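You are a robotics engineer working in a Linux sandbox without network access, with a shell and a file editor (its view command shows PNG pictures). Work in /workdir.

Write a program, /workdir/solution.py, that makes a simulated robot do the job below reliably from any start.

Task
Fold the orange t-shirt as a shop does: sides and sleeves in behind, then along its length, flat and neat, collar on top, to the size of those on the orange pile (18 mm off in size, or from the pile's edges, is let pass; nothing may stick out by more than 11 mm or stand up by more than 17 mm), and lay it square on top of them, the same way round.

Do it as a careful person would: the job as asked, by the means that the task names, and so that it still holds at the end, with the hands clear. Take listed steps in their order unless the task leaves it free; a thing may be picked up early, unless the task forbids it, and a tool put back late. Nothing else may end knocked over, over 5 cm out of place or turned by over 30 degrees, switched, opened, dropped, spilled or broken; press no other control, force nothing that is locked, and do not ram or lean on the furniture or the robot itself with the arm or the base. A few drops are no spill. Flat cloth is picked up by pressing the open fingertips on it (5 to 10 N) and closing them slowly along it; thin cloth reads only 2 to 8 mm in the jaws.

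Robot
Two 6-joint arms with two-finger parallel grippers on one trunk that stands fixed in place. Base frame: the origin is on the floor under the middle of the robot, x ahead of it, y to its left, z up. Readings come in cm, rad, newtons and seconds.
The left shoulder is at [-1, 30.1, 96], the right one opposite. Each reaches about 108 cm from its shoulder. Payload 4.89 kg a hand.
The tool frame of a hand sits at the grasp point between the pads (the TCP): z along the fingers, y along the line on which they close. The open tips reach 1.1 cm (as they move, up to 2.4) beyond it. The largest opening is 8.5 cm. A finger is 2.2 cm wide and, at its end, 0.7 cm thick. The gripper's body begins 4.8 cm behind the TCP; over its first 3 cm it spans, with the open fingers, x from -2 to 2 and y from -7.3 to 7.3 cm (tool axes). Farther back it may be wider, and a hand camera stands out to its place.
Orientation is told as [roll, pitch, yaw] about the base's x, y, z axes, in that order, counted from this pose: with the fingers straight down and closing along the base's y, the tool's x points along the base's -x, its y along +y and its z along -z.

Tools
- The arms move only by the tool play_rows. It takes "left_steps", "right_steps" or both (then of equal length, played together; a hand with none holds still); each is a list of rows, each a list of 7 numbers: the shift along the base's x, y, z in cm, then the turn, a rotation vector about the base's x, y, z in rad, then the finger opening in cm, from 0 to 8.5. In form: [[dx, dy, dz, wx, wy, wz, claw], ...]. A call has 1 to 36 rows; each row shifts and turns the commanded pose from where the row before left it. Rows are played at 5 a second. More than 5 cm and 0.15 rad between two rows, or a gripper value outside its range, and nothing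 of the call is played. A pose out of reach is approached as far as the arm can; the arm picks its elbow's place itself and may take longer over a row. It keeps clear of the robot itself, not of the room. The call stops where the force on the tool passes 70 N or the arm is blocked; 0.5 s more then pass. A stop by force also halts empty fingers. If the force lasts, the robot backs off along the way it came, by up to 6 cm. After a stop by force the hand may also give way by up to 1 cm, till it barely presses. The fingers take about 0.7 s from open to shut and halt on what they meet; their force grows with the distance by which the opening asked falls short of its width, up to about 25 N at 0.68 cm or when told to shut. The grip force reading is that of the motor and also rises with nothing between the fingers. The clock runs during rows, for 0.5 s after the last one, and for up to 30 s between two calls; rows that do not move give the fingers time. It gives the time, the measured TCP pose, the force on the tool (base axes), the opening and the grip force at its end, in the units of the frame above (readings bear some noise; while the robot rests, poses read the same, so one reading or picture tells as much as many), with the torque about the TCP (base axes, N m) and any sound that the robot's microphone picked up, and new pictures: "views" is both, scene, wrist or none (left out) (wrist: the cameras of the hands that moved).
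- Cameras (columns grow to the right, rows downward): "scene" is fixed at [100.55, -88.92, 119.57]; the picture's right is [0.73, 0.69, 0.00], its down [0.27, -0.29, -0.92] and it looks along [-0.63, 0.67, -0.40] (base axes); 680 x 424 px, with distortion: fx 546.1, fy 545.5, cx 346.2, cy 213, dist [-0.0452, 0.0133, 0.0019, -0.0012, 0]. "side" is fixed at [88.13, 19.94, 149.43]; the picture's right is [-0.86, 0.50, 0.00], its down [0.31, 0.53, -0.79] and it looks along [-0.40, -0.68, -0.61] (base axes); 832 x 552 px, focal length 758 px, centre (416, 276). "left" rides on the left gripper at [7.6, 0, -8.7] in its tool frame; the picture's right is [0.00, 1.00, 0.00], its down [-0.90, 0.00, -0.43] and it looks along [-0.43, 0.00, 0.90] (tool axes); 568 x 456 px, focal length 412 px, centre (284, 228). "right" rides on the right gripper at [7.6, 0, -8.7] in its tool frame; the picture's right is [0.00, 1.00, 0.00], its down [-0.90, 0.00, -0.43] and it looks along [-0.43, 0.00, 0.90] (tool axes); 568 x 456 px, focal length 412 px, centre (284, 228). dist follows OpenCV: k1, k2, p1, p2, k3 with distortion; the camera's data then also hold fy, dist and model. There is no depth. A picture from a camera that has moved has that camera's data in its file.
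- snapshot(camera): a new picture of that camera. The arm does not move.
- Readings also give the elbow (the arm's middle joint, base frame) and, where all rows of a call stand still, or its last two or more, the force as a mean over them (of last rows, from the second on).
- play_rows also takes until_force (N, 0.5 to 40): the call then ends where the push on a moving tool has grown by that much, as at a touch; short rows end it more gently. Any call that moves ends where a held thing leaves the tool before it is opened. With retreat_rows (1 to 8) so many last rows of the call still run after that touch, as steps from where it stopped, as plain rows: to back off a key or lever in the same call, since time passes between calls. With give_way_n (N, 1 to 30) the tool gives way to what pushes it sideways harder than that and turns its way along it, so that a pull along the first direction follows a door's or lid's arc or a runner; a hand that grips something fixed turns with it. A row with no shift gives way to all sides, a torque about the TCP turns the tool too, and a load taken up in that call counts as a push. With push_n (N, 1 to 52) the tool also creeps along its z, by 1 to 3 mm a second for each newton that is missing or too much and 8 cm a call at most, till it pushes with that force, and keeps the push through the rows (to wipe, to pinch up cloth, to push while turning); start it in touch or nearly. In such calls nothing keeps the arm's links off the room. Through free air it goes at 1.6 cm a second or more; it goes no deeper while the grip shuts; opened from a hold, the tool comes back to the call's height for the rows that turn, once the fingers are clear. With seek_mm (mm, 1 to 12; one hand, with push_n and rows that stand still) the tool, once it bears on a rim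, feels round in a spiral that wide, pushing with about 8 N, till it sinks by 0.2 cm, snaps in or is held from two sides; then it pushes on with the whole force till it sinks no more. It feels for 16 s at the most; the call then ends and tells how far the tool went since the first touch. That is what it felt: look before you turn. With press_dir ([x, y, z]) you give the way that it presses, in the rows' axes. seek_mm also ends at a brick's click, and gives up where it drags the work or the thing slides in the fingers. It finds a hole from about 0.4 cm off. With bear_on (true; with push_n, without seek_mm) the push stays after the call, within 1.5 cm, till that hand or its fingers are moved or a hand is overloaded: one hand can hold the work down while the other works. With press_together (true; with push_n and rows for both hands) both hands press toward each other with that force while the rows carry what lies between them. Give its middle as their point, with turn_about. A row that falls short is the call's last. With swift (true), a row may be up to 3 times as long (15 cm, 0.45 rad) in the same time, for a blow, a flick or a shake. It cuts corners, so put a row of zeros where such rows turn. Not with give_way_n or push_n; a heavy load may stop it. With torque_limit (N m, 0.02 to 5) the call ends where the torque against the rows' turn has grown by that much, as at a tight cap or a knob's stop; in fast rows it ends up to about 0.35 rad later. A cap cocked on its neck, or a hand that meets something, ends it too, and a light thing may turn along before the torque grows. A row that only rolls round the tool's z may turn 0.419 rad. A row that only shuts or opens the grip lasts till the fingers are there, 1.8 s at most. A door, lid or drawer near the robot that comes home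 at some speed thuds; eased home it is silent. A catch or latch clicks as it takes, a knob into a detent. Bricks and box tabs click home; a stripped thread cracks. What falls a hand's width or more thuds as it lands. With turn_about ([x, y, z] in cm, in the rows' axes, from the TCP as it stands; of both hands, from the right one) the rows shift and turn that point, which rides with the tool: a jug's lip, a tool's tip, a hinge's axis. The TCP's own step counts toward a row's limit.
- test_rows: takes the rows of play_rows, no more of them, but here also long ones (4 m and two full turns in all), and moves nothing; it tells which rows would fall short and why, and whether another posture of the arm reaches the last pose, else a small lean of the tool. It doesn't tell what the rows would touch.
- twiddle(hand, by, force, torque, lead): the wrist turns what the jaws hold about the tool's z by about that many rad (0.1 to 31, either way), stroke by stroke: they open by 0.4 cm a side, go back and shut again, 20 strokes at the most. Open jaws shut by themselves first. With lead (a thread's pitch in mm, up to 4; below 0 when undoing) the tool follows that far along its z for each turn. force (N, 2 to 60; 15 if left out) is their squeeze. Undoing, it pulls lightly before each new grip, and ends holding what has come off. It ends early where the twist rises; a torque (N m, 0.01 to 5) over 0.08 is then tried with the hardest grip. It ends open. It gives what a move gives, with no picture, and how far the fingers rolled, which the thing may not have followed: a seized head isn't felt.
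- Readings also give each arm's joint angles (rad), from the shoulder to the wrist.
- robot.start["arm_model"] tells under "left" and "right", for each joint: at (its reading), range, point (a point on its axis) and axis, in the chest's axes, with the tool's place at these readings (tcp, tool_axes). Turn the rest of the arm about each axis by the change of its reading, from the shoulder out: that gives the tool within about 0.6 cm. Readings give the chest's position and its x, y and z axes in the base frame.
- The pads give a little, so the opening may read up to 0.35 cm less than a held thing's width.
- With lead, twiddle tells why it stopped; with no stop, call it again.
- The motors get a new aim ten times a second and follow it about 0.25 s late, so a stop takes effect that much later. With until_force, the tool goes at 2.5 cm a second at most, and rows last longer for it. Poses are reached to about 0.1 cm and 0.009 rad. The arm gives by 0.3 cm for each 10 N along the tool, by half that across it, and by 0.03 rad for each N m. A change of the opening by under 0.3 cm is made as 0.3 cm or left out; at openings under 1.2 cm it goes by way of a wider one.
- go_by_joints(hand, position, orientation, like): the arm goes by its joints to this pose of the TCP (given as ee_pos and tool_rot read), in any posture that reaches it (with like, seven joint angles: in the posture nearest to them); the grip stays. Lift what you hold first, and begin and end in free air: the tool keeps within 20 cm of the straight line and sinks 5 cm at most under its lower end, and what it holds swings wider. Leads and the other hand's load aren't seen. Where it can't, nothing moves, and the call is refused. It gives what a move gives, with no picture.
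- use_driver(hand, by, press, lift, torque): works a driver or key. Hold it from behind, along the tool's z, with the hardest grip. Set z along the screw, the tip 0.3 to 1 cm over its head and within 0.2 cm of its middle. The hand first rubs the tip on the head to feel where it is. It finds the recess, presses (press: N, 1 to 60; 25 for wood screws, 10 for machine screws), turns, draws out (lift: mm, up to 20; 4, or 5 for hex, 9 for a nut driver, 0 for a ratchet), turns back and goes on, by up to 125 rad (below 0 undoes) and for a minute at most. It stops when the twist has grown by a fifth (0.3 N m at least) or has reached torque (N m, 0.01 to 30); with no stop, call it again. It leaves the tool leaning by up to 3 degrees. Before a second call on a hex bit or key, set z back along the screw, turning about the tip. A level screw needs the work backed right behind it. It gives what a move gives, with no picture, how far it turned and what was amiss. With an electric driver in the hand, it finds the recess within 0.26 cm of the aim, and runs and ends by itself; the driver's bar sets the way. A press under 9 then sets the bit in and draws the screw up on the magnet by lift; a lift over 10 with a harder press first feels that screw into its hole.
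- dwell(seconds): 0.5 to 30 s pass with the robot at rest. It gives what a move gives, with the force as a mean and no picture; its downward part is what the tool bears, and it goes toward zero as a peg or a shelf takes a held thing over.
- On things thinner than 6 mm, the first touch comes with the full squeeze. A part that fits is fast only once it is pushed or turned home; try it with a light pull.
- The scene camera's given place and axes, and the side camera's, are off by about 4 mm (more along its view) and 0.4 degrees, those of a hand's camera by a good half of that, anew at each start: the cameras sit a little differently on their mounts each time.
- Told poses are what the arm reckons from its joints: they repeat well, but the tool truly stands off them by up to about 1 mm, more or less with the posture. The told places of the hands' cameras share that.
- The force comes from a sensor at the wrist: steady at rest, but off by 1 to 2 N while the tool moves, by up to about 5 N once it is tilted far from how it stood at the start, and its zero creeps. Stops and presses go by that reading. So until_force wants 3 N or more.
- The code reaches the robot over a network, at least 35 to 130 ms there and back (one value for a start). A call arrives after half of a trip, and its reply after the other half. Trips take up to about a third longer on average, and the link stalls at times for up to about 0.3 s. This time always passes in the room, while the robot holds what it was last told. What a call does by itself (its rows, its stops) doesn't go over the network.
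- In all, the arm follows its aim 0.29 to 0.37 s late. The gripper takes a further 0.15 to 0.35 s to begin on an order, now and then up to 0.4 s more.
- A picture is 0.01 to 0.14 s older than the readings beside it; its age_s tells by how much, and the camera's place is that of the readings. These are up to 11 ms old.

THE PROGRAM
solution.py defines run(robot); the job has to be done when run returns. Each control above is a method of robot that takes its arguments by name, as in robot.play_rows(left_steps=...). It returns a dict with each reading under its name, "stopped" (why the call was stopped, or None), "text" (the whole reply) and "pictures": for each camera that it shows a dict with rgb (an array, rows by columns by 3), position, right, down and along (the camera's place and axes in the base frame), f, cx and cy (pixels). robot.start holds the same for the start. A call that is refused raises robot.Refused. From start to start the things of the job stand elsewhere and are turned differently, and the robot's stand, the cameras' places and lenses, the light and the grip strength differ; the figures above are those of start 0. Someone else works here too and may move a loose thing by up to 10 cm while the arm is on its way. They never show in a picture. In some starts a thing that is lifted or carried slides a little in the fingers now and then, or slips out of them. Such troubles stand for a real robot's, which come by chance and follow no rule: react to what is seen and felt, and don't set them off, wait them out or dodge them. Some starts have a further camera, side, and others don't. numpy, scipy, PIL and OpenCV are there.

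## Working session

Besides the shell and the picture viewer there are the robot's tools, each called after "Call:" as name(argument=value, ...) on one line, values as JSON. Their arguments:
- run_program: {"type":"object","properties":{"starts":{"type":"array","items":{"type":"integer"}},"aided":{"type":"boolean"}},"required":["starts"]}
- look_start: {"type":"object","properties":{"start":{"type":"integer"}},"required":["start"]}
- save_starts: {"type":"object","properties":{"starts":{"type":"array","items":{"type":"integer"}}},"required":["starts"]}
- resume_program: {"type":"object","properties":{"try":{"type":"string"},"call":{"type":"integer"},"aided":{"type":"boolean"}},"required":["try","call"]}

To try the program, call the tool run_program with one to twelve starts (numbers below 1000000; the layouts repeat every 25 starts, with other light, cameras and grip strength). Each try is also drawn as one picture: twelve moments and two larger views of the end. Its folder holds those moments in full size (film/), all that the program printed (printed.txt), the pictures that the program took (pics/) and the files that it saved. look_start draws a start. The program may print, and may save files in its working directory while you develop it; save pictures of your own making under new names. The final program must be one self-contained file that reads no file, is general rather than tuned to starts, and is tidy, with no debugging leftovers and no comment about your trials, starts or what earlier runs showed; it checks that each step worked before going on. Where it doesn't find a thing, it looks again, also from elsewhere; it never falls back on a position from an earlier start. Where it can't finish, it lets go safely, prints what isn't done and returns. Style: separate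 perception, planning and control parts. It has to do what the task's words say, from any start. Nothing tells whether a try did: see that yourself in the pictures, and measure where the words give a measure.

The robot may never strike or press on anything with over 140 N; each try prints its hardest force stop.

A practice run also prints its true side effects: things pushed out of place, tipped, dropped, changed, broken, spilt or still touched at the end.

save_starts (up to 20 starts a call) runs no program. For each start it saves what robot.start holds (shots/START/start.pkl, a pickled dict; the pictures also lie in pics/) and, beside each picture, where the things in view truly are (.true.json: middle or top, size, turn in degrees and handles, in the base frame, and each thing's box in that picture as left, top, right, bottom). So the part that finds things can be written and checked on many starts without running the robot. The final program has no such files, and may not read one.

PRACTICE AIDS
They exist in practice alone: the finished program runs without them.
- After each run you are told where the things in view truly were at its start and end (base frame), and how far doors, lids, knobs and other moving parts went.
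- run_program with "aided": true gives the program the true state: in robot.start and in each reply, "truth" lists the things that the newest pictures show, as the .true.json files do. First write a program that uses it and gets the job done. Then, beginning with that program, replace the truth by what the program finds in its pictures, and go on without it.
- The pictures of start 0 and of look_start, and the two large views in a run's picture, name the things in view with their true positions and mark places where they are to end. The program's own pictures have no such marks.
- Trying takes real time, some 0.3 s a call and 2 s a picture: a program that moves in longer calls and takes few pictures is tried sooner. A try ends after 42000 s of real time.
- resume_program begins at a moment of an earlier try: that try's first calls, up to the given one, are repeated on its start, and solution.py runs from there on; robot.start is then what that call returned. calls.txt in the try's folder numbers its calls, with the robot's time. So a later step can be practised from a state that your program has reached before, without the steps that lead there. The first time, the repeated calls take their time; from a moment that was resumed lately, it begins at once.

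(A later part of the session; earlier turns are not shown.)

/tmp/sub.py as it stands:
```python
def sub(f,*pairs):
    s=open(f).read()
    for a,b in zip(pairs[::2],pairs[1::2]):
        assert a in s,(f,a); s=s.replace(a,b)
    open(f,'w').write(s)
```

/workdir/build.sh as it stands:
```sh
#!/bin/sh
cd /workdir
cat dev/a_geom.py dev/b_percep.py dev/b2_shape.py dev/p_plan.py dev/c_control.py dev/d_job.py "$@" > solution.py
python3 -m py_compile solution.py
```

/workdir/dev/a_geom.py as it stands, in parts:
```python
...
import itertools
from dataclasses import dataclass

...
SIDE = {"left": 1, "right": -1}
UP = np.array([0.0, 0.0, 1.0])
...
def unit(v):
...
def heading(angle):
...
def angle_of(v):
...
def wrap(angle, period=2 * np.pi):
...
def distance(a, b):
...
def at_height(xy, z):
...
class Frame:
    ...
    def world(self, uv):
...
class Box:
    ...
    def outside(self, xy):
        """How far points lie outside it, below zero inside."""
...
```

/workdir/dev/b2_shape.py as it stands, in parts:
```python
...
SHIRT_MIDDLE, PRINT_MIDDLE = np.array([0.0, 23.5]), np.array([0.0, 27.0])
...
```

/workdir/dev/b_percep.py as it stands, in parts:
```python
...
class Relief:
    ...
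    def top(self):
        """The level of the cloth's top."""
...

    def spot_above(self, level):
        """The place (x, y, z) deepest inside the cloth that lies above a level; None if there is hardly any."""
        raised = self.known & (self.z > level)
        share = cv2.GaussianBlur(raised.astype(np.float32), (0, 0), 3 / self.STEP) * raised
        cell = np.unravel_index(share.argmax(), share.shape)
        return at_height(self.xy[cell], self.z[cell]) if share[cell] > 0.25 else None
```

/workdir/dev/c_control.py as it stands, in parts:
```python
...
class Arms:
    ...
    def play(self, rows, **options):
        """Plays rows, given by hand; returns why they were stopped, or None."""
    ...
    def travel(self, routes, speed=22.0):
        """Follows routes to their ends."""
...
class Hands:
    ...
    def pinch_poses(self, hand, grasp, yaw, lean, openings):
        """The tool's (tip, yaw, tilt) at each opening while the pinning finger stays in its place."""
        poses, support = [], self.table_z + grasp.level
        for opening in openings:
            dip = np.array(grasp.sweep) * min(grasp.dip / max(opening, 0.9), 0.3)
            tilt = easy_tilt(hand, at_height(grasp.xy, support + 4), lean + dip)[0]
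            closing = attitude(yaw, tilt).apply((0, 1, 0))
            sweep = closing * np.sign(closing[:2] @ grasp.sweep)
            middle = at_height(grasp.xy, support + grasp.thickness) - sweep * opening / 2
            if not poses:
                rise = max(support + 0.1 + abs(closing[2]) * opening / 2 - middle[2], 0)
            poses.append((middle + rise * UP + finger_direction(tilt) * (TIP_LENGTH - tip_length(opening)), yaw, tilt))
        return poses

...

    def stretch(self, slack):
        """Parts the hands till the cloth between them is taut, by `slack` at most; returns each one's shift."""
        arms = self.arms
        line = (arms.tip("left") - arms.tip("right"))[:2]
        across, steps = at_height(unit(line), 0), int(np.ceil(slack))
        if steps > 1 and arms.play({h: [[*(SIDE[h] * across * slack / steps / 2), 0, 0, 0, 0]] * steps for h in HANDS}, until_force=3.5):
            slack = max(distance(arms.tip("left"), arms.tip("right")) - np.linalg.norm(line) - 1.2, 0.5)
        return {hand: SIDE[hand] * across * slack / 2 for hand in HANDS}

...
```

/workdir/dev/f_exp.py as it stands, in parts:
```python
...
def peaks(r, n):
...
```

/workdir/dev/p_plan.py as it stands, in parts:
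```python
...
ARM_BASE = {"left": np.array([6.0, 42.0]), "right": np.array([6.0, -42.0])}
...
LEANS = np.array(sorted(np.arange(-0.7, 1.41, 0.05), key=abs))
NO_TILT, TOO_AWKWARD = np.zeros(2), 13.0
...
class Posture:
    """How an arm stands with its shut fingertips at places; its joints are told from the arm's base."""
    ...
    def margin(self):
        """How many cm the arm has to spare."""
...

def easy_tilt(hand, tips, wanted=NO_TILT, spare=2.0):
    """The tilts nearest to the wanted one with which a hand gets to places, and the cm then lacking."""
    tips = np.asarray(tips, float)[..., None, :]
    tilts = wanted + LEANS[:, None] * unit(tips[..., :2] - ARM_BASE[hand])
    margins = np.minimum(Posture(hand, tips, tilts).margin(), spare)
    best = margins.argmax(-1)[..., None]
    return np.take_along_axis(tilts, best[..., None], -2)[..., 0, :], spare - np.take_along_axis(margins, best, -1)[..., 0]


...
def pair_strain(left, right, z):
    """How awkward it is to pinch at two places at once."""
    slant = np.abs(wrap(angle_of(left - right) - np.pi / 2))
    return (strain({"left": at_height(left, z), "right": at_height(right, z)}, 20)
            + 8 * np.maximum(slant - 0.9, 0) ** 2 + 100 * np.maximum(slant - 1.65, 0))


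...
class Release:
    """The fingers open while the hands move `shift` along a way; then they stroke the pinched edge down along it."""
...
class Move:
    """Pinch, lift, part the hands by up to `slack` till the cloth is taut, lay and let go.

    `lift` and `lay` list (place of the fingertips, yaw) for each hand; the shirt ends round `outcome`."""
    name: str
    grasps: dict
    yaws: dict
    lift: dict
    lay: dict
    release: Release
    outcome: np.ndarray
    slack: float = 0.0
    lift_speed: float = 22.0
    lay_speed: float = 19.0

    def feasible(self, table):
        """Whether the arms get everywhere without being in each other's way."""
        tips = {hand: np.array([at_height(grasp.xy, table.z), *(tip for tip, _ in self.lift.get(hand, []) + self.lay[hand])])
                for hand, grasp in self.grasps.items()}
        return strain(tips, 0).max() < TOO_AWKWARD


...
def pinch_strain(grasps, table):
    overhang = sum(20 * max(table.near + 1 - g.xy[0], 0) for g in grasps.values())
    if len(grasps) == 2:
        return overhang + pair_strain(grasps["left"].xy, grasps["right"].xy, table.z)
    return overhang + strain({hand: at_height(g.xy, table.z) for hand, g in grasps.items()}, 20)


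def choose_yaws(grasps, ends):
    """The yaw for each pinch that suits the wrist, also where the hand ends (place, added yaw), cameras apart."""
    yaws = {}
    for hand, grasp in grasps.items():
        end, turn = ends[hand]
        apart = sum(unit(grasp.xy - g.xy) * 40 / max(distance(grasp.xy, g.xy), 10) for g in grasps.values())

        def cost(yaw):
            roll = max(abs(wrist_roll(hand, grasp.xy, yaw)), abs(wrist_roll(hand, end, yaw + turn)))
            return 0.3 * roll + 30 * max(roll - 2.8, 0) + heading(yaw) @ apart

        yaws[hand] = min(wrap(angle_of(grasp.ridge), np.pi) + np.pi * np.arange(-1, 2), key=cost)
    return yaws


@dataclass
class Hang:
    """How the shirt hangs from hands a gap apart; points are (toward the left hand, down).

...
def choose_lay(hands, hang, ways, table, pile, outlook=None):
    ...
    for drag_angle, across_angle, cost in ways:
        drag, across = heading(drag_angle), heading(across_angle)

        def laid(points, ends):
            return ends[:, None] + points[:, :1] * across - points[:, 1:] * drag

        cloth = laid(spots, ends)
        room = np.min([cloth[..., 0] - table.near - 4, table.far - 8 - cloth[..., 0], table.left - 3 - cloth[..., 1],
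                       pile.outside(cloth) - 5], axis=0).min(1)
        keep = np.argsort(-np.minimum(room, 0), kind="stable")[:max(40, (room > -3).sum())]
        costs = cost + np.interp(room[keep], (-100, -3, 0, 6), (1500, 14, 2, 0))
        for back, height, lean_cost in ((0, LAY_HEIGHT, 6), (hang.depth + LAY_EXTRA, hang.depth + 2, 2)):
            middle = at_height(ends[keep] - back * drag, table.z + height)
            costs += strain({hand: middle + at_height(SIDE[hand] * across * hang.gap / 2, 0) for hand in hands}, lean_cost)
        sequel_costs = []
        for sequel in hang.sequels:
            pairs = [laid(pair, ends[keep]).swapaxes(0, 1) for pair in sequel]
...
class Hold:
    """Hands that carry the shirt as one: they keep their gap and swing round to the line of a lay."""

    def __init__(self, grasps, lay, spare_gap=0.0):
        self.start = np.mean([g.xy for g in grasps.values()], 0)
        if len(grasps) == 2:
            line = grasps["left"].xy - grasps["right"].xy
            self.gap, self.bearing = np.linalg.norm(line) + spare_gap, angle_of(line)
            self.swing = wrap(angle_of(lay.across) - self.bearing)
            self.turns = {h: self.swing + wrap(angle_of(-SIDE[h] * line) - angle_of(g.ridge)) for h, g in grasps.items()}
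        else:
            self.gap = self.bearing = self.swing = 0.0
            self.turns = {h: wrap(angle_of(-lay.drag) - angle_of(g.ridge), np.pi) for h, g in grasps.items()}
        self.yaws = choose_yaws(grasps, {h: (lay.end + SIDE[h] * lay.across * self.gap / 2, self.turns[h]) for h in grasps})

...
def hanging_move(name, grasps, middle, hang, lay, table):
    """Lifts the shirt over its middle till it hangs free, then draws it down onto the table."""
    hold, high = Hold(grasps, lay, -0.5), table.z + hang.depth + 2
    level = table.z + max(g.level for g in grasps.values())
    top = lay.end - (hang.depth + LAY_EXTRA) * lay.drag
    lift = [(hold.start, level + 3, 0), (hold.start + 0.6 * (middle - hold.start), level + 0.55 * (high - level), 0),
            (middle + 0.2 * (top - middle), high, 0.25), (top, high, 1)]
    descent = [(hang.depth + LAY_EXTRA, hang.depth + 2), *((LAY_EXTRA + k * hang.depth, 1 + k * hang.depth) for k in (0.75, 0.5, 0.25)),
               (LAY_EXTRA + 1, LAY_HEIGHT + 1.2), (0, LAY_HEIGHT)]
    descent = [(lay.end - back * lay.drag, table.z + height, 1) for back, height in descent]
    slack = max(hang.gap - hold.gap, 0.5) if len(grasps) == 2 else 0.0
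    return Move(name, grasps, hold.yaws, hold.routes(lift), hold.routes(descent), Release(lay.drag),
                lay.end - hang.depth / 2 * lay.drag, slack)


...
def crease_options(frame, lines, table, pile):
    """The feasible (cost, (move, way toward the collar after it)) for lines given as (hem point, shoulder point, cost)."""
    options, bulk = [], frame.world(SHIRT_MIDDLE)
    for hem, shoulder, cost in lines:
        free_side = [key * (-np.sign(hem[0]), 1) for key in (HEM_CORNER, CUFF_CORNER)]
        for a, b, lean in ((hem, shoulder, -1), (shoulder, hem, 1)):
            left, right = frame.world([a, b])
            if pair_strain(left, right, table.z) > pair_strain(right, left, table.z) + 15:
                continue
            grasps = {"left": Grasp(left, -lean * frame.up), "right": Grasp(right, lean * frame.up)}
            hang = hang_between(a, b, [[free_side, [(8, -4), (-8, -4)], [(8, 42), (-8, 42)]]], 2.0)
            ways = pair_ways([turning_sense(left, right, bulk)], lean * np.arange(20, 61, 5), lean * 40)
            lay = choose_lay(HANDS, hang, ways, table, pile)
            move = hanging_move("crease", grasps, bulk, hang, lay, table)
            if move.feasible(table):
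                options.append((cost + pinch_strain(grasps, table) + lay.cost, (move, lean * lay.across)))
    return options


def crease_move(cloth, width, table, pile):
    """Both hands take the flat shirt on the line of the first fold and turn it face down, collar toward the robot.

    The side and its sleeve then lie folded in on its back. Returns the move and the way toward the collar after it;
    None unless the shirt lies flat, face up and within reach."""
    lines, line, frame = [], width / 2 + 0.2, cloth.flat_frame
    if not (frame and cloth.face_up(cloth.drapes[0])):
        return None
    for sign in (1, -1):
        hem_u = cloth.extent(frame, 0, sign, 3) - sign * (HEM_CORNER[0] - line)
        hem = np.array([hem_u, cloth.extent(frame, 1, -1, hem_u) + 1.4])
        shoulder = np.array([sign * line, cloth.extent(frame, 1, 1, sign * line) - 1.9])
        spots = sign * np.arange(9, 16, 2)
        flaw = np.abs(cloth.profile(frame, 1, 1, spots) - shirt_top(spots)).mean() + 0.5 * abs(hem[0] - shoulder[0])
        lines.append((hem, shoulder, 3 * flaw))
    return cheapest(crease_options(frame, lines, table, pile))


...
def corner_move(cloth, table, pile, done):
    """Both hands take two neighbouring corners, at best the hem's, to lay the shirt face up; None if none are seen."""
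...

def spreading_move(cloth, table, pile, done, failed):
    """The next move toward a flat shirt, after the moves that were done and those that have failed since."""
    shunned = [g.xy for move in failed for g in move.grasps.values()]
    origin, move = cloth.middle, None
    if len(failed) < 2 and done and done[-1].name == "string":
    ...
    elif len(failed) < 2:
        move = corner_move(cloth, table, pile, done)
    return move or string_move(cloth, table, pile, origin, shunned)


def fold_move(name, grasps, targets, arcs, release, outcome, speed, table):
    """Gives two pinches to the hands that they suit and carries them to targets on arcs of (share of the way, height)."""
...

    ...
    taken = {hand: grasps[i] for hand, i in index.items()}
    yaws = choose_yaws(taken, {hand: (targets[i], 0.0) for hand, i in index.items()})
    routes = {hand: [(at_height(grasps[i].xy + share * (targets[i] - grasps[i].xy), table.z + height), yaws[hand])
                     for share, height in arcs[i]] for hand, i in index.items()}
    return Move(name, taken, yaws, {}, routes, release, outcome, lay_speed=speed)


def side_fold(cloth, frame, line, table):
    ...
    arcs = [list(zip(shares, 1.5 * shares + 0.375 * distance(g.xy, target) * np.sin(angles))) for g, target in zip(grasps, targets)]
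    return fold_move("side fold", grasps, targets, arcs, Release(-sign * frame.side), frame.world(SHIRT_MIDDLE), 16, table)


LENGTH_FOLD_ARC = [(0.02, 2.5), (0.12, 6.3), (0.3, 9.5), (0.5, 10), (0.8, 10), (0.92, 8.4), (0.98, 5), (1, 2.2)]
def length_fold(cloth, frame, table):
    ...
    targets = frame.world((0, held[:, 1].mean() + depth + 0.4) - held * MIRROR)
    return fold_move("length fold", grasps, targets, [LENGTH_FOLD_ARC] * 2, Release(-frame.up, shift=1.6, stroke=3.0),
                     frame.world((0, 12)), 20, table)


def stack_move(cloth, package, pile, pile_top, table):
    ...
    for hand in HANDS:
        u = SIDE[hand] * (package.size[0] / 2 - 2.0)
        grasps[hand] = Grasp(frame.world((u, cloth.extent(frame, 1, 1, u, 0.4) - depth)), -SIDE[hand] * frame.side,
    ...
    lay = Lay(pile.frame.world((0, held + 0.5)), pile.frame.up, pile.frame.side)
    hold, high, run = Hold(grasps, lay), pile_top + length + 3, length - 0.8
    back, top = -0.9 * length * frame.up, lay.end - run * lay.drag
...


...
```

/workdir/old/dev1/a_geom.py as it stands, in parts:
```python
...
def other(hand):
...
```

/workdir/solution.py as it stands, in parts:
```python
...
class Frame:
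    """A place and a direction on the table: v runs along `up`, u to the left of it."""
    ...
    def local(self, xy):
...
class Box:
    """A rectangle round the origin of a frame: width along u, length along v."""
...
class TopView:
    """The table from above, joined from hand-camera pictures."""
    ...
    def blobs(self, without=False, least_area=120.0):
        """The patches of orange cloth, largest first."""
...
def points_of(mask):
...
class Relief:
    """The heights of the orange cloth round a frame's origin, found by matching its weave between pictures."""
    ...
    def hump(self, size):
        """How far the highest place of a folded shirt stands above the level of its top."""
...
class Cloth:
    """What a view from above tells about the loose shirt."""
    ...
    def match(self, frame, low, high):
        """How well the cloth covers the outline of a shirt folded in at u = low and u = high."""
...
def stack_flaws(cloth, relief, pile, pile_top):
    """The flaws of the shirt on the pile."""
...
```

View /workdir/view/m.jpg

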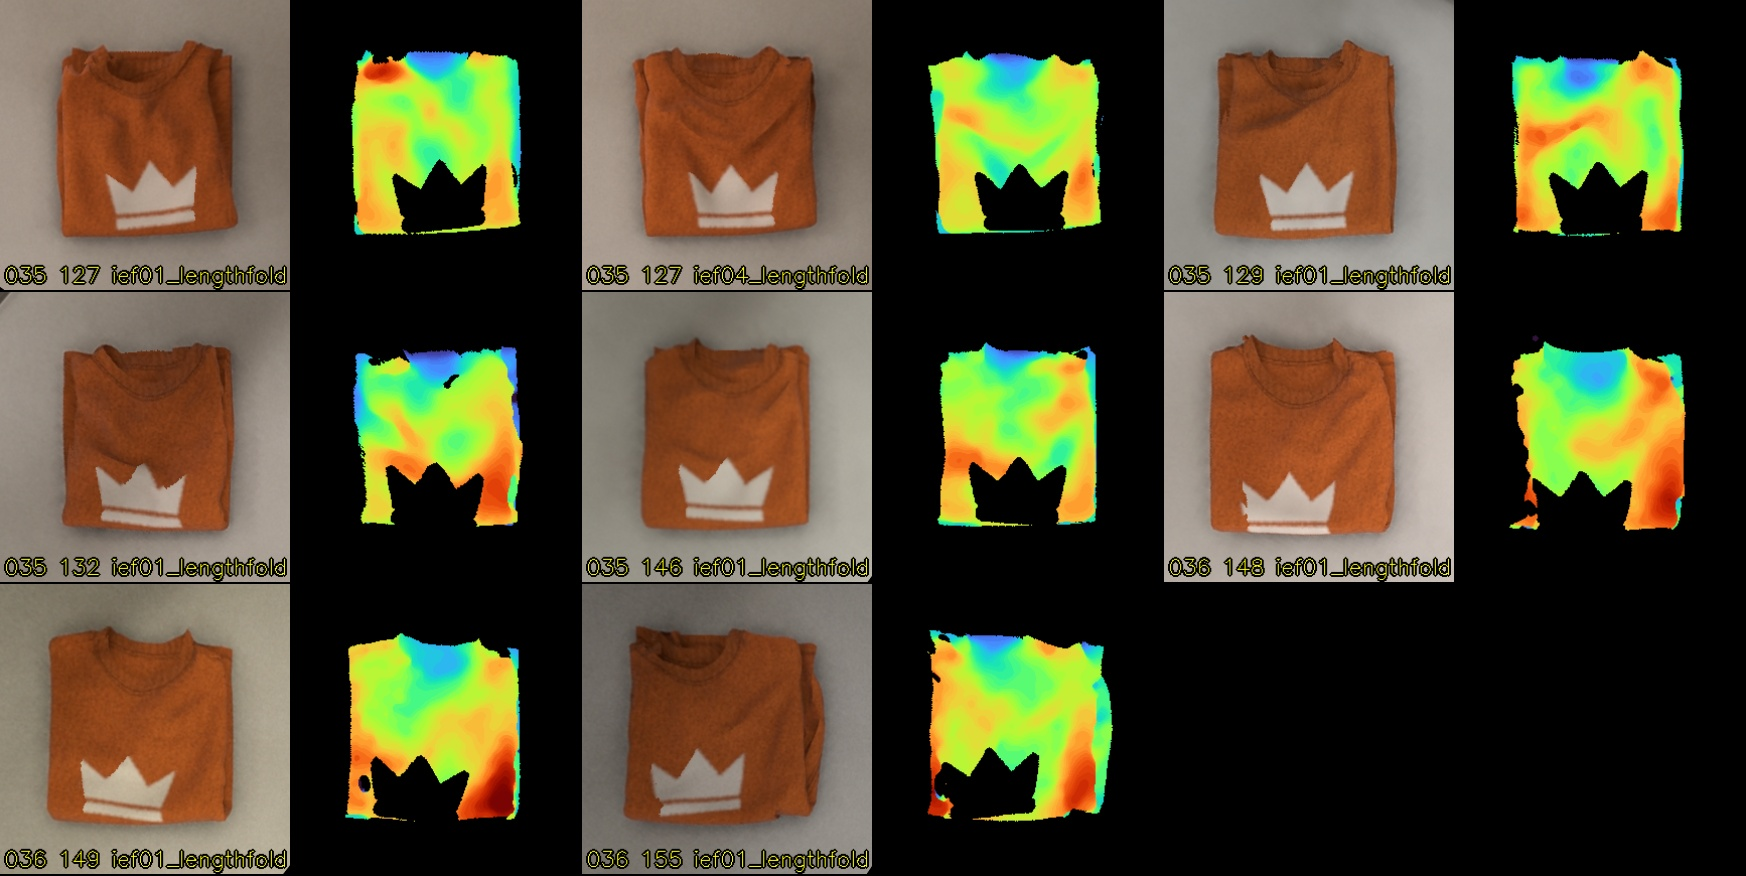

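```bash
cd /workdir && cp -r dev old/dev_036 && cat > /tmp/e1.py <<'EOF'
import sys; sys.path.insert(0,'/tmp')
from sub import sub
sub('dev/p_plan.py',
'''def easy_tilt(hand, tips, wanted=NO_TILT, spare=2.0):
    """The tilts nearest to the wanted one with which a hand gets to places, and the cm then lacking."""
    tips = np.asarray(tips, float)[..., None, :]
    tilts = wanted + LEANS[:, None] * unit(tips[..., :2] - ARM_BASE[hand])
    margins = np.minimum(Posture(hand, tips, tilts).margin(), spare)
''','''def easy_tilt(hand, tips, wanted=NO_TILT, pinch_yaw=None):
    """The tilts nearest to the wanted one with which a hand gets to places, and the cm then lacking.

    For a pinch the hand leans only across its fingers' way, so that both of them touch."""
    tips = np.asarray(tips, float)[..., None, :]
    way, spare = unit(tips[..., :2] - ARM_BASE[hand]), 2.0
    if pinch_yaw is not None:
        way, spare = heading(pinch_yaw) * np.sign(way @ heading(pinch_yaw))[..., None], 0.8
    tilts = wanted + LEANS[:, None] * way
    margins = np.minimum(Posture(hand, tips, tilts).margin(), spare)
''',
'at_height(right, z)}, 20)','at_height(right, z)}, 30)',
'for hand, g in grasps.items()}, 20)','for hand, g in grasps.items()}, 30)',
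'''    `lift` and `lay` list (place of the fingertips, yaw) for each hand; the shirt ends round `outcome`."""''',
'''    `lift` and `lay` list (place of the fingertips, yaw) for each hand. The shirt ends round `outcome`,
    its edges about `height` above the table and, where that is known, its collar toward `up`."""''',
'''    outcome: np.ndarray
    slack: float = 0.0
''','''    outcome: np.ndarray
    height: float = 0.5
    up: np.ndarray = None
    slack: float = 0.0
''',
'''def choose_yaws(grasps, ends):
    """The yaw for each pinch that suits the wrist, also where the hand ends (place, added yaw), cameras apart."""
    yaws = {}
''','''def choose_yaws(grasps, ends, table):
    """The yaw for each pinch that suits the wrist, also where the hand ends (place, added yaw), cameras apart.

    It departs from the ridge's line only where the hand has to lean."""
    yaws = {}
''',
'''            return 0.3 * roll + 30 * max(roll - 2.8, 0) + heading(yaw) @ apart

        yaws[hand] = min(wrap(angle_of(grasp.ridge), np.pi) + np.pi * np.arange(-1, 2), key=cost)
''','''            return 0.3 * roll + 30 * max(roll - 2.8, 0) + heading(yaw) @ apart

        def unease(twist):
            tilt, lacking = easy_tilt(hand, at_height(grasp.xy, table.z + grasp.level), pinch_yaw=angle_of(grasp.ridge) + twist)
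            return abs(twist) + 1.5 * np.linalg.norm(tilt) + 2 * lacking

        line = angle_of(grasp.ridge) + min(np.linspace(-1.5, 1.5, 31), key=unease)
        yaws[hand] = min(wrap(line, np.pi) + np.pi * np.arange(-1, 2), key=cost)
''',
'pile.outside(cloth) - 5]','pile.outside(cloth) - 6.5]',
'def __init__(self, grasps, lay, spare_gap=0.0):','def __init__(self, grasps, lay, table, spare_gap=0.0):',
'''        self.yaws = choose_yaws(grasps, {h: (lay.end + SIDE[h] * lay.across * self.gap / 2, self.turns[h]) for h in grasps})''',
'''        ends = {h: (lay.end + SIDE[h] * lay.across * self.gap / 2, self.turns[h]) for h in grasps}
        self.yaws = choose_yaws(grasps, ends, table)''',
'Hold(grasps, lay, -0.5)','Hold(grasps, lay, table, -0.5)',
'lay.end - hang.depth / 2 * lay.drag, slack)','lay.end - hang.depth / 2 * lay.drag, slack=slack)',
'''    """The feasible (cost, (move, way toward the collar after it)) for lines given as (hem point, shoulder point, cost)."""''',
'''    """The feasible (cost, move) for lines given as (hem point, shoulder point, cost)."""''',
'''            move = hanging_move("crease", grasps, bulk, hang, lay, table)
''','''            move = replace(hanging_move("crease", grasps, bulk, hang, lay, table), height=0.7, up=lean * lay.across)
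''',
'lay.cost, (move, lean * lay.across)))','lay.cost, move))',
'''    The side and its sleeve then lie folded in on its back. Returns the move and the way toward the collar after it;
    None unless the shirt lies flat, face up and within reach."""''',
'''    The side and its sleeve then lie folded in on its back. None unless the shirt lies flat, face up and within reach."""''',
'''def spreading_move(cloth, table, pile, done, failed):
    """The next move toward a flat shirt, after the moves that were done and those that have failed since."""''',
'''def opening_move(cloth, width, table, pile, done, failed):
    """The next move toward the first fold, after the moves that were done and those that have failed since."""''',
'''        move = corner_move(cloth, table, pile, done)
    return move or''','''        move = crease_move(cloth, width, table, pile) or corner_move(cloth, table, pile, done)
    return move or''',
'''def fold_move(name, grasps, targets, arcs, release, outcome, speed, table):''','''def fold_move(name, grasps, targets, arcs, table, **details):''',
'''for hand, i in index.items()})
    routes''','''for hand, i in index.items()}, table)
    routes''',
'routes, release, outcome, lay_speed=speed)','routes, **details)',
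'''    return fold_move("side fold", grasps, targets, arcs, Release(-sign * frame.side), frame.world(SHIRT_MIDDLE), 16, table)''',
'''    return fold_move("side fold", grasps, targets, arcs, table, release=Release(-sign * frame.side),
                     outcome=frame.world(SHIRT_MIDDLE), height=0.8, up=frame.up, lay_speed=16)''',
'''[LENGTH_FOLD_ARC] * 2, Release(-frame.up, shift=1.6, stroke=3.0),
                     frame.world((0, 12)), 20, table)''','''[LENGTH_FOLD_ARC] * 2, table, release=Release(-frame.up, shift=1.6, stroke=3.0),
                     outcome=frame.world((0, 12)), height=1.2, up=-frame.up, lay_speed=20)''',
'(package.size[0] / 2 - 2.0)','(package.size[0] / 2 - 2.7)',
'hold, high, run = Hold(grasps, lay),','hold, high, run = Hold(grasps, lay, table),',
)
sub('dev/a_geom.py','import dataclass','import dataclass, replace')
sub('dev/c_control.py',
'''            tilt = easy_tilt(hand, at_height(grasp.xy, support + 4), lean + dip)[0]
''','''            tilt = easy_tilt(hand, at_height(grasp.xy, support), lean + dip, yaw)[0]
''',
'''    def stretch(self, slack):''','''    def pat(self, hand, places, yaw):
        """Presses cloth down lightly at places (x, y, z), one after the other."""
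        arms = self.arms
        arms.grip[hand] = 1.6
        for place in places:
            arms.travel({hand: [(place + height * UP, yaw, NO_TILT) for height in (7, 1.2)]})
            arms.play({hand: [[0, 0, -0.5, 0, 0, 0, 1.6]] * 12}, until_force=6.0)
            arms.travel({hand: [(place + 7 * UP, yaw, NO_TILT)]}, 10)

    def stretch(self, slack):''')
sub('dev/b_percep.py',
'''    def spot_above(self, level):''','''    def peaks(self, rise):
        """The places (x, y, z) that stand above the level of the cloth's top by more than `rise`, highest first."""
        z, least, places = ndimage.median_filter(np.where(self.known, self.z, 0), 5), self.top() + rise, []
        while z.max() > least:
            cell = np.unravel_index(z.argmax(), z.shape)
            near = distance(self.xy, self.xy[cell])
            places.append(at_height(self.xy[(near < 2) & (z > z[cell] - 0.25)].mean(0), z[cell]))
            z[near < 4.5] = 0
        return places

    def spot_above(self, level):''')
EOF
python3 /tmp/e1.py && cat tools/st3.py | head -40; ls runs/036_start148/pics | tail -8; cat runs/036_start148/pics/$(ls runs/036_start148/pics | grep json | grep -v true | tail -1)
```

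```text
import sys,glob,re; sys.path.insert(0,'tools')
from stereo import *
ims=[]
for d in sys.argv[1:]:
    fs=[f for f in sorted(glob.glob(d+'/pics/*.png')) if 'left' in f or 'right' in f]
    pics=[load(f) for f in fs]; log=open(d+'/log.txt').read(); tag=d.split('/')[-1][:3]
    c=[np.array(x.split(),float) for x in re.findall(r'BOX \[([^\]]*)\]',log)]
    H,q,rgb=heights([p for p in pics if p['position'][2]>128][-4:][::-1],c[0],73,80,half=17)
    r,g=rgb[...,0].astype(int),rgb[...,1].astype(int); m=cv2.erode((r-g>.2*(r+g)).astype(np.uint8),np.ones((9,9)))>0; m&=q>.3
    print(d,np.percentile(H[m]-74,[50,90,99,99.8]).round(1))
    ims+=[label(cv2.resize(a,(260,260),interpolation=cv2.INTER_AREA),tag) for a in (rgb,paint(H,74,78.5))]
save('view/s.jpg',tile(ims,6))
287_right.json
287_right.png
289_right.json
289_right.png
291_right.json
291_right.png
293_right.json
293_right.png
{"position": [58.34, -45.67, 126.57], "right": [0.0006, 1.0, 0.0005], "down": [0.9784, -0.0006, 0.2062], "along": [0.2062, 0.0004, -0.9784], "f": 411.9, "cx": 284.0, "cy": 228.0, "age_s": 0.04}
```

```bash
cd /workdir && cat > tools/stackcheck.py <<'EOF'
import sys,glob,re,json,os,pickle; sys.path.insert(0,'/workdir'); sys.path.insert(0,'tools')
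import numpy as np,cv2
import solution as S
def load(d,n):
    f=f'{d}/pics/{n:03d}_right'; p={k:np.array(v) if isinstance(v,list) else v for k,v in json.load(open(f+'.json')).items()}
    p['rgb']=np.ascontiguousarray(cv2.imread(f+'.png')[...,::-1]); return p
def cases(runs):
    for d in runs:
        snaps=[]; pile=None
        for l in open(d+'/log.txt'):
            m=re.match(r'#(\d+) snap right',l)
            if m: snaps.append(int(m[1]))
            m=re.match(r'  PILE True \[([^\]]*)\] (\S+) \[([^\]]*)\] top (\S+)',l)
            if m: pile=S.Box(S.Frame(np.array(m[1].split(),float),S.heading(np.radians(float(m[2])+90))),np.array(m[3].split(),float)); top=float(m[4])
            if 'TRUE corners' in l:
                key=f'/tmp/sc_{os.path.basename(d)}_{snaps[-1]}.pkl'
                if os.path.exists(key): r=pickle.load(open(key,'rb'))
                else:
                    r=S.Relief([load(d,n) for n in snaps[-4:-1]],pile.frame,top-4,top+6); pickle.dump(r,open(key,'wb'))
                v=S.TopView([load(d,snaps[-1])],top+.5); b=min(v.blobs(),key=lambda b:S.distance(S.points_of(b),pile.frame.origin).min())
                yield d,snaps[-1],l.strip()[27:],S.Cloth(v,b),r,pile,top
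if __name__=='__main__':
  for d,n,t,c,r,pile,top in cases(sys.argv[1:]):
    print(d[5:],n,t)
    uv=pile.frame.local(c.points); h=pile.size/2
    print('    out',[round(float((s*uv[:,a]).max()-h[a]),1) for a in (0,1) for s in (1,-1)],'top',round(r.top()-top,1),'hump',round(r.hump(pile.size),1),'peaks',[(pile.frame.local(p[:2]).round().tolist(),round(float(p[2]-r.top()),1)) for p in r.peaks(.7)])
    for inset in (0.8,1.3):
        o=[]
        for a in (0,1):
            for s in (1,-1):
                for k in (1,-1):
                    m=(np.abs(s*r.uv[...,a]-h[a]+inset)<.25)&(np.abs(k*r.uv[...,1-a]-5.5)<3)
                    z=r.z[m&r.known]; o.append('%4.1f/%2d'%(np.percentile(z,60)-top if len(z) else -9,10*len(z)/m.sum()))
        print('    in',inset,' '.join(o))
    print('    ',{k:round(float(v),2) for k,v in S.stack_flaws(c,r,pile,top).items()})
EOF
./build.sh && time python3 tools/stackcheck.py runs/035_start1{27,29,32,46} runs/036_start1{48,49,55} | cut -c1-220
```

```text
Traceback (most recent call last):
  File "/workdir/tools/stackcheck.py", line 23, in <module>
    for d,n,t,c,r,pile,top in cases(sys.argv[1:]):
                              ~~~~~^^^^^^^^^^^^^^
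  File "/workdir/tools/stackcheck.py", line 19, in cases
    r=S.Relief([load(d,n) for n in snaps[-4:-1]],pile.frame,top-4,top+6); pickle.dump(r,open(key,'wb'))
                ~~~~^^^^^
  File "/workdir/tools/stackcheck.py", line 5, in load
    f=f'{d}/pics/{n:03d}_right'; p={k:np.array(v) if isinstance(v,list) else v for k,v in json.load(open(f+'.json')).items()}
                                                                                                    ~~~~^^^^^^^^^^^
FileNotFoundError: [Errno 2] No such file or directory: 'runs/035_start127/pics/142_right.json'

real	0m0.628s
user	0m0.689s
sys	0m0.063s
```

```bash
cd /workdir && ls runs/035_start127/pics | grep png | tr '\n' ' '; echo; grep snap runs/035_start127/log.txt | tr '\n' ' '
```

```text
000_left.png 000_right.png 000_scene.png 000_side.png 002_left.png 003_right.png 005_left.png 006_right.png 017_right.png 020_left.png 021_right.png 023_left.png 024_right.png 039_left.png 040_right.png 042_left.png 043_right.png 059_left.png 060_right.png 062_left.png 063_right.png 077_left.png 078_right.png 081_left.png 082_right.png 096_left.png 097_right.png 099_left.png 100_right.png 115_left.png 116_right.png 118_left.png 119_right.png 130_left.png 131_right.png 133_left.png 134_right.png 145_left.png 146_right.png 148_left.png 149_right.png 153_right.png 155_right.png 157_right.png 159_right.png 172_right.png 174_right.png 176_right.png 178_right.png 182_right.png 184_right.png 186_right.png 202_left.png 203_right.png 205_left.png 206_right.png 219_left.png 220_right.png 222_left.png 223_right.png 236_left.png 237_right.png 239_left.png 240_right.png 252_left.png 253_right.png 255_left.png 256_right.png 269_left.png 270_right.png 272_left.png 273_right.png 285_left.png 286_right.png 288_left.png 289_right.png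 299_left.png 300_right.png 302_left.png 303_right.png 314_left.png 315_right.png 317_left.png 318_right.png 321_right.png 323_right.png 325_right.png 327_right.png 339_right.png 341_right.png 343_right.png 345_right.png 
#2 snap left #3 snap right #5 snap left #6 snap right #14 snap right #16 snap left #17 snap right #19 snap left #20 snap right #31 snap left #32 snap right #34 snap left #35 snap right #46 snap left #47 snap right #49 snap left #50 snap right #61 snap left #62 snap right #64 snap left #65 snap right #76 snap left #77 snap right #79 snap left #80 snap right #91 snap left #92 snap right #94 snap left #95 snap right #104 snap left #105 snap right #107 snap left #108 snap right #118 snap left #119 snap right #121 snap left #122 snap right #125 snap right #127 snap right #129 snap right #131 snap right #142 snap right #144 snap right #146 snap right #148 snap right #151 snap right #153 snap right #155 snap right #169 snap left #170 snap right #172 snap left #173 snap right #185 snap left #186 snap right #188 snap left #189 snap right #200 snap left #201 snap right #203 snap left #204 snap right #215 snap left #216 snap right #218 snap left #219 snap right #230 snap left #231 snap right #233 snap left #234 snap right #245 snap left #246 snap right #248 snap left #249 snap right #258 snap left #259 snap right #261 snap left #262 snap right #272 snap left #273 snap right #275 snap left #276 snap right #279 snap right #281 snap right #283 snap right #285 snap right #296 snap right #298 snap right #300 snap right #302 snap right 
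```

```bash
cd /workdir && python3 - <<'EOF'
import sys; sys.path.insert(0,'/tmp')
from sub import sub
sub('tools/stackcheck.py',"f=f'{d}/pics/{n:03d}_right';","f=sorted(glob.glob(d+'/pics/*_right.png'))[n][:-4];","snaps.append(int(m[1]))","snaps.append(len(snaps)+1)")
EOF
time python3 tools/stackcheck.py runs/035_start1{27,29,32,46} runs/036_start1{48,49,55} | cut -c1-220
```

```text
035_start127 27 [[10.7, -9.5], [-9.8, -10.9], [-10.9, 10.0], [10.9, 10.0]] neck [6.1 2.4] 81.9 top 84.4
    out [0.2, 1.0, 0.6, -0.1] top 2.9 hump 3.0 peaks [([3.0, -2.0], 3.0), ([-1.0, -5.0], 2.7), ([6.0, -6.0], 2.7), ([-7.0, -10.0], 1.6), ([7.0, -2.0], 1.5), ([5.0, 7.0], 1.4), ([-5.0, -5.0], 1.1), ([4.0, 3.0], 1.0)]
    in 0.8  2.5/ 6  2.7/ 8  1.1/ 9  1.5/ 8  2.4/ 1 -9.0/ 0 -9.0/ 0  3.1/ 4
    in 1.3  2.4/10  2.9/10  1.1/10  1.8/ 9  2.0/ 6  1.8/ 4  1.4/ 4  4.3/ 5
     {'it sticks out': 0.63, 'it leaves the pile bare': 0.08, 'it stands up': 1.87, "the front isn't on top": 0.3}
035_start127 54 [[9.0, -12.1], [-11.9, -9.4], [-9.7, 10.6], [11.8, 8.5]] neck [ 1.1 10.7] 79.3 top 82.4
    out [1.2, 2.0, 1.0, 0.4] top 2.2 hump 1.7 peaks [([-9.0, 9.0], 1.7), ([-5.0, 8.0], 0.8), ([5.0, -4.0], 0.8)]
    in 0.8  1.6/10 -1.9/ 1  1.9/ 7  2.5/10  2.2/ 1  2.9/ 2  2.4/ 9  1.9/ 4
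    in 1.3  2.1/10  1.5/ 1  2.1/ 7  2.4/10  2.4/ 5  3.0/ 7  2.6/ 9  2.1/ 8
     {'it sticks out': 1.25, 'it leaves the pile bare': 0.02, 'it stands up': 1.06, "the front isn't on top": 0.17}
035_start129 31 [[10.3, -11.6], [-11.4, -11.1], [-9.8, 10.8], [10.8, 10.1]] neck [-0.3 10.1] 79.8 top 82.1
    out [0.6, 1.4, 1.1, 0.2] top 2.0 hump 1.5 peaks [([-7.0, 9.0], 1.5), ([9.0, -7.0], 1.0), ([-10.0, -9.0], 0.9), ([-4.0, 7.0], 0.9), ([8.0, 9.0], 0.9), ([9.0, -2.0], 0.9)]
    in 0.8  1.9/10  3.0/ 6  1.8/ 8  2.6/10 -9.0/ 0  3.3/ 2  2.5/ 7  2.7/ 3
    in 1.3  2.0/10  3.0/10  2.1/ 8  2.5/10  2.1/ 1  3.3/ 5  2.5/ 7  2.8/ 3
     {'it sticks out': 0.89, 'it leaves the pile bare': 0.0, 'it stands up': 0.94, "the front isn't on top": 0.17}
035_start132 57 [[-10.0, -11.6], [-9.6, 10.7], [11.1, 9.6], [10.1, -11.3]] neck [-1.6 10.4] 79.5 top 82.3
    out [0.4, 0.6, 0.1, 0.3] top 2.8 hump 1.6 peaks [([-9.0, -8.0], 1.7), ([-8.0, -4.0], 1.3), ([1.0, -4.0], 0.9), ([-8.0, 1.0], 0.8), ([-6.0, -11.0], 0.8)]
    in 0.8  1.4/ 7  0.4/ 0  2.4/ 5  4.0/ 8 -9.0/ 0 -9.0/ 0  2.8/ 6  3.6/ 5
    in 1.3  1.9/10  2.2/ 5  3.0/10  4.1/10  2.6/ 0  2.5/ 1  3.0/ 5  3.8/ 5
     {'it sticks out': 0.37, 'it leaves the pile bare': 0.0, 'it stands up': 1.0, "the front isn't on top": 0.18}
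035_start146 27 [[-10.7, -11.1], [-9.6, 10.5], [9.5, 10.3], [9.3, -10.6]] neck [-0.8 10.8] 79.4 top 82.1
    out [-0.4, 0.9, 1.1, -0.1] top 2.4 hump 1.3 peaks [([2.0, -3.0], 1.3), ([4.0, 2.0], 1.2), ([-8.0, 9.0], 1.0), ([-9.0, -9.0], 0.9)]
    in 0.8  0.7/ 0 -1.0/ 5  2.7/ 6  2.8/10  2.8/ 6  2.5/ 1 -0.8/ 2  2.5/ 8
    in 1.3  1.3/ 8 -0.4/ 0  2.7/ 9  2.9/10  2.8/ 8  2.7/ 9 -0.4/ 9  3.1/ 5
     {'it sticks out': 0.7, 'it leaves the pile bare': 0.04, 'it stands up': 0.81, "the front isn't on top": 0.15}
036_start148 33 [[9.6, -12.7], [-10.9, -12.4], [-11.0, 9.7], [10.3, 9.4]] neck [ 0.3 10.4] 78.8 top 81.6
    out [-0.0, 1.7, 1.2, 0.7] top 2.5 hump 0.9 peaks [([-9.0, 8.0], 0.9), ([8.0, -6.0], 0.8)]
    in 0.8  2.1/ 5  0.9/ 6  2.7/ 7  2.9/10  1.9/ 3  2.1/ 4  2.8/ 5  2.4/ 5
    in 1.3  2.2/10  3.3/ 8  3.0/10  2.9/10  2.1/ 7  2.1/ 6  2.9/ 4  2.4/ 5
     {'it sticks out': 1.07, 'it leaves the pile bare': 0.0, 'it stands up': 0.56, "the front isn't on top": 0.21}
036_start148 37 [[9.7, -12.4], [-10.9, -12.4], [-11.1, 10.0], [10.4, 9.2]] neck [ 0.5 10.3] 78.7 top 81.2
    out [0.1, 1.7, 0.9, 0.6] top 2.4 hump 0.6 peaks []
    in 0.8  2.1/ 8  2.4/ 6  2.6/ 8  2.9/10  2.0/ 2  1.8/ 4  2.6/ 5  2.3/ 5
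    in 1.3  2.2/10  2.4/ 9  2.6/10  2.9/10  2.1/ 7  1.8/ 8  2.6/ 5  2.4/ 6
     {'it sticks out': 1.07, 'it leaves the pile bare': 0.0, 'it stands up': 0.37, "the front isn't on top": 0.21}
036_start148 41 [[9.7, -12.4], [-10.9, -12.4], [-11.1, 10.0], [10.5, 9.3]] neck [ 0.4 10.3] 78.7 top 81.2
    out [0.2, 1.7, 0.9, 0.6] top 2.4 hump 0.7 peaks []
    in 0.8  2.2/ 8  2.4/ 6  2.7/ 9  3.0/10  1.9/ 2  1.9/ 3  2.7/ 5  2.4/ 5
    in 1.3  2.2/10  2.5/ 9  2.8/10  3.0/10  2.0/ 7  1.9/ 7  2.7/ 4  2.5/ 6
     {'it sticks out': 1.06, 'it leaves the pile bare': 0.0, 'it stands up': 0.44, "the front isn't on top": 0.21}
036_start148 45 [[8.2, -6.8], [-12.1, -1.9], [-8.0, 15.2], [10.2, 13.2]] neck [-0.9 12.4] 74.2 top 83.8
    out [0.5, 2.9, 4.7, -0.2] top 2.9 hump 2.6 peaks [([-8.0, 6.0], 2.9), ([-4.0, 3.0], 1.8), ([-2.0, 8.0], 1.6), ([-10.0, 1.0], 1.3), ([8.0, 0.0], 1.3)]
    in 0.8  2.8/ 7 -0.7/ 3  3.6/ 1 -0.6/ 1  2.5/10  2.4/ 9 -1.2/ 3 -0.7/ 7
    in 1.3  3.2/10 -0.3/ 8  5.0/ 2 -0.5/ 6  2.6/10  2.7/ 2 -1.1/ 9 -0.5/10
     {'it sticks out': 2.95, 'it leaves the pile bare': 3.81, 'it stands up': 1.62, "the front isn't on top": 0.17}
036_start148 49 [[8.3, -6.9], [-12.7, -1.6], [-8.0, 15.2], [10.2, 13.2]] neck [-0.9 12.4] 74.2 top 83.3
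    out [0.5, 2.9, 4.7, -0.3] top 2.6 hump 2.6 peaks [([-7.0, 6.0], 2.6), ([8.0, 0.0], 1.5), ([-10.0, 2.0], 1.1), ([3.0, -2.0], 0.8), ([7.0, 5.0], 0.8)]
    in 0.8  2.8/ 7 -0.6/ 2  4.0/ 4 -0.6/ 1  2.3/10  2.4/10 -1.2/ 2 -0.8/ 6
    in 1.3  3.2/10 -0.4/ 8  4.1/ 6 -0.5/ 6  2.4/10  2.6/10 -1.0/ 9 -0.5/10
     {'it sticks out': 2.95, 'it leaves the pile bare': 3.77, 'it stands up': 1.62, "the front isn't on top": 0.17}
036_start149 33 [[-11.0, -11.3], [-10.7, 9.8], [11.3, 9.9], [10.6, -11.9]] neck [-0.7 10.5] 78.4 top 82.4
    out [1.3, 0.9, 1.1, 0.6] top 2.1 hump 1.9 peaks [([-9.0, -9.0], 1.9), ([-9.0, -4.0], 1.3), ([-8.0, 9.0], 1.2), ([9.0, 10.0], 1.2), ([-5.0, -10.0], 1.1)]
    in 0.8  2.3/10  2.6/10  2.1/ 9  3.6/ 7  2.3/ 2  1.8/ 2  2.5/ 3  3.1/ 8
    in 1.3  2.3/10  2.7/10  2.3/10  3.7/10  2.5/ 6  2.0/ 6  2.6/ 2  3.4/ 8
     {'it sticks out': 0.79, 'it leaves the pile bare': 0.08, 'it stands up': 1.19, "the front isn't on top": 0.19}
036_start149 37 [[-10.9, -11.6], [-11.0, 10.2], [11.2, 9.9], [10.6, -11.9]] neck [-0.6 10.5] 78.4 top 81.5
    out [1.2, 0.9, 0.6, 0.8] top 2.1 hump 1.2 peaks [([9.0, 9.0], 1.3), ([-9.0, -6.0], 1.2)]
    in 0.8  2.4/10  2.6/10  2.1/ 5  3.1/ 8  2.3/ 1  1.5/ 2  2.5/ 3  2.5/ 7
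    in 1.3  2.4/10  2.8/10  2.1/ 9  3.2/10  2.5/ 5  1.6/ 5  2.6/ 2  2.5/ 8
     {'it sticks out': 0.77, 'it leaves the pile bare': 0.06, 'it stands up': 0.78, "the front isn't on top": 0.19}
036_start149 41 [[-10.9, -11.6], [-11.0, 10.2], [11.3, 10.0], [10.6, -11.9]] neck [-0.6 10.5] 78.4 top 81.5
    out [1.2, 1.0, 0.6, 0.7] top 2.1 hump 1.2 peaks [([-9.0, -6.0], 1.2), ([-6.0, -9.0], 0.8)]
    in 0.8  2.2/10  2.6/10  2.2/ 4  3.2/ 7  2.1/ 2  1.5/ 3  2.5/ 3  2.5/ 8
    in 1.3  2.2/10  2.7/10  2.3/ 9  3.2/10  2.3/ 6  1.6/ 6  2.7/ 2  2.6/ 8
     {'it sticks out': 0.75, 'it leaves the pile bare': 0.03, 'it stands up': 0.75, "the front isn't on top": 0.19}
036_start149 45 [[-11.8, -6.0], [-8.3, 14.0], [9.8, 13.7], [9.5, -7.9]] neck [-0.5 13. ] 75.2 top 83.6
    out [0.4, 1.8, 2.5, -0.1] top 2.6 hump 2.5 peaks [([-9.0, -3.0], 2.5), ([-8.0, 2.0], 2.3), ([8.0, -5.0], 1.5), ([-7.0, 6.0], 1.0), ([-5.0, -4.0], 0.9), ([4.0, -5.0], 0.9), ([8.0, -0.0], 0.9)]
    in 0.8  2.4/ 3 -2.3/ 0  0.8/ 4  4.7/ 3  1.6/10  1.6/ 1 -1.3/ 3 -0.9/ 6
    in 1.3  2.6/ 9  3.9/ 3  2.2/ 4  5.0/ 5  1.8/10  1.9/ 4 -1.4/ 9 -0.5/ 8
     {'it sticks out': 1.55, 'it leaves the pile bare': 1.03, 'it stands up': 1.56, "the front isn't on top": 0.16}
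036_start149 49 [[-12.1, -6.6], [-8.3, 14.1], [10.1, 13.3], [9.6, -8.3]] neck [-0.6 13. ] 75.2 top 81.9
    out [0.6, 1.8, 2.5, -0.1] top 2.4 hump 1.2 peaks [([-9.0, -2.0], 1.2)]
    in 0.8  2.6/ 8  0.4/ 2  2.2/ 9  3.2/ 7  1.7/10 -9.0/ 0 -1.1/ 3 -0.8/ 5
    in 1.3  2.7/10  2.8/ 3  2.5/10  3.3/ 7  1.9/10  2.4/ 3 -1.1/ 9 -0.5/ 7
     {'it sticks out': 1.53, 'it leaves the pile bare': 0.62, 'it stands up': 0.75, "the front isn't on top": 0.15}
036_start155 27 [[11.1, -12.1], [-11.9, -10.0], [-11.7, 10.4], [11.9, 11.3]] neck [3.3 9.3] 78.5 top 82.2
    out [1.8, 2.1, 1.0, 0.7] top 2.4 hump 1.6 peaks [([-7.0, 10.0], 1.7), ([9.0, -10.0], 1.6), ([-2.0, -1.0], 0.8)]
    in 0.8  2.8/10  3.2/10  2.0/10  2.9/10  0.5/ 1  3.6/ 4  3.6/ 3  1.8/ 7
    in 1.3  2.9/10  3.2/10  2.1/10  2.9/10  0.8/ 8  3.7/ 8  3.8/ 2  2.0/ 9
     {'it sticks out': 1.33, 'it leaves the pile bare': 0.02, 'it stands up': 1.0, "the front isn't on top": 0.17}
036_start155 31 [[11.0, -12.5], [-11.9, -10.0], [-11.5, 10.8], [11.9, 11.3]] neck [3.3 9.3] 78.5 top 81.1
    out [1.7, 2.1, 0.8, 1.0] top 2.4 hump 0.8 peaks [([-3.0, -1.0], 0.8)]
    in 0.8  2.9/10  2.6/10  2.0/10  3.0/10  0.4/ 1  2.7/ 4  2.5/ 1  2.1/ 7
    in 1.3  2.9/10  2.5/10  2.2/10  3.0/10  0.7/ 7  2.3/ 8  2.4/ 1  2.2/ 9
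     {'it sticks out': 1.33, 'it leaves the pile bare': 0.01, 'it stands up': 0.5, "the front isn't on top": 0.17}
036_start155 35 [[11.0, -12.4], [-11.9, -10.0], [-11.5, 10.8], [11.9, 11.3]] neck [3.3 9.3] 78.5 top 81.1
    out [1.8, 2.1, 1.0, 1.0] top 2.3 hump 0.7 peaks [([-3.0, -0.0], 0.8)]
    in 0.8  2.8/10  2.5/10  1.9/10  2.9/10  0.4/ 1  2.4/ 6  2.5/ 1  2.0/ 6
    in 1.3  2.8/10  2.5/10  2.1/10  2.8/10  0.8/ 8  2.0/ 9  2.4/ 1  2.1/ 9
     {'it sticks out': 1.33, 'it leaves the pile bare': 0.01, 'it stands up': 0.44, "the front isn't on top": 0.17}
036_start155 39 [[11.3, -5.2], [-13.6, -3.5], [-7.6, 14.6], [10.7, 13.3]] neck [ 2.9 11.5] 78.6 top 85.3
    out [1.8, 2.8, 4.0, -0.1] top 2.7 hump 3.2 peaks [([4.0, -2.0], 3.2), ([9.0, -3.0], 3.2), ([3.0, 3.0], 2.1), ([7.0, 1.0], 1.5), ([-1.0, 7.0], 1.1)]
    in 0.8  2.5/10 -2.0/ 3  3.1/ 7  1.7/ 3  2.3/ 5  2.4/ 9 -1.1/ 4 -0.6/ 7
    in 1.3  3.0/10 -0.6/ 5  3.1/ 8  1.6/ 5  2.5/ 8  2.4/ 9 -1.0/ 9 -0.4/10
     {'it sticks out': 2.49, 'it leaves the pile bare': 2.78, 'it stands up': 2.0, "the front isn't on top": 0.26}
036_start155 43 [[10.8, -6.1], [-13.6, -3.6], [-7.7, 14.7], [10.8, 13.3]] neck [ 3.  11.6] 78.6 top 83.8
    out [1.8, 2.8, 3.9, -0.1] top 2.6 hump 2.8 peaks [([8.0, -4.0], 2.8), ([6.0, 0.0], 1.4)]
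    in 0.8  2.5/10  2.8/ 8  3.1/ 7  1.7/ 3  2.4/ 5  2.1/ 9 -1.3/ 4 -0.8/ 7
    in 1.3  2.9/10  3.0/ 8  3.1/ 8  1.6/ 5  2.6/ 7  2.1/ 9 -1.2/ 9 -0.6/ 9
     {'it sticks out': 2.44, 'it leaves the pile bare': 2.14, 'it stands up': 1.75, "the front isn't on top": 0.24}
real	0m18.232s
user	0m17.841s
sys	0m0.601s
```

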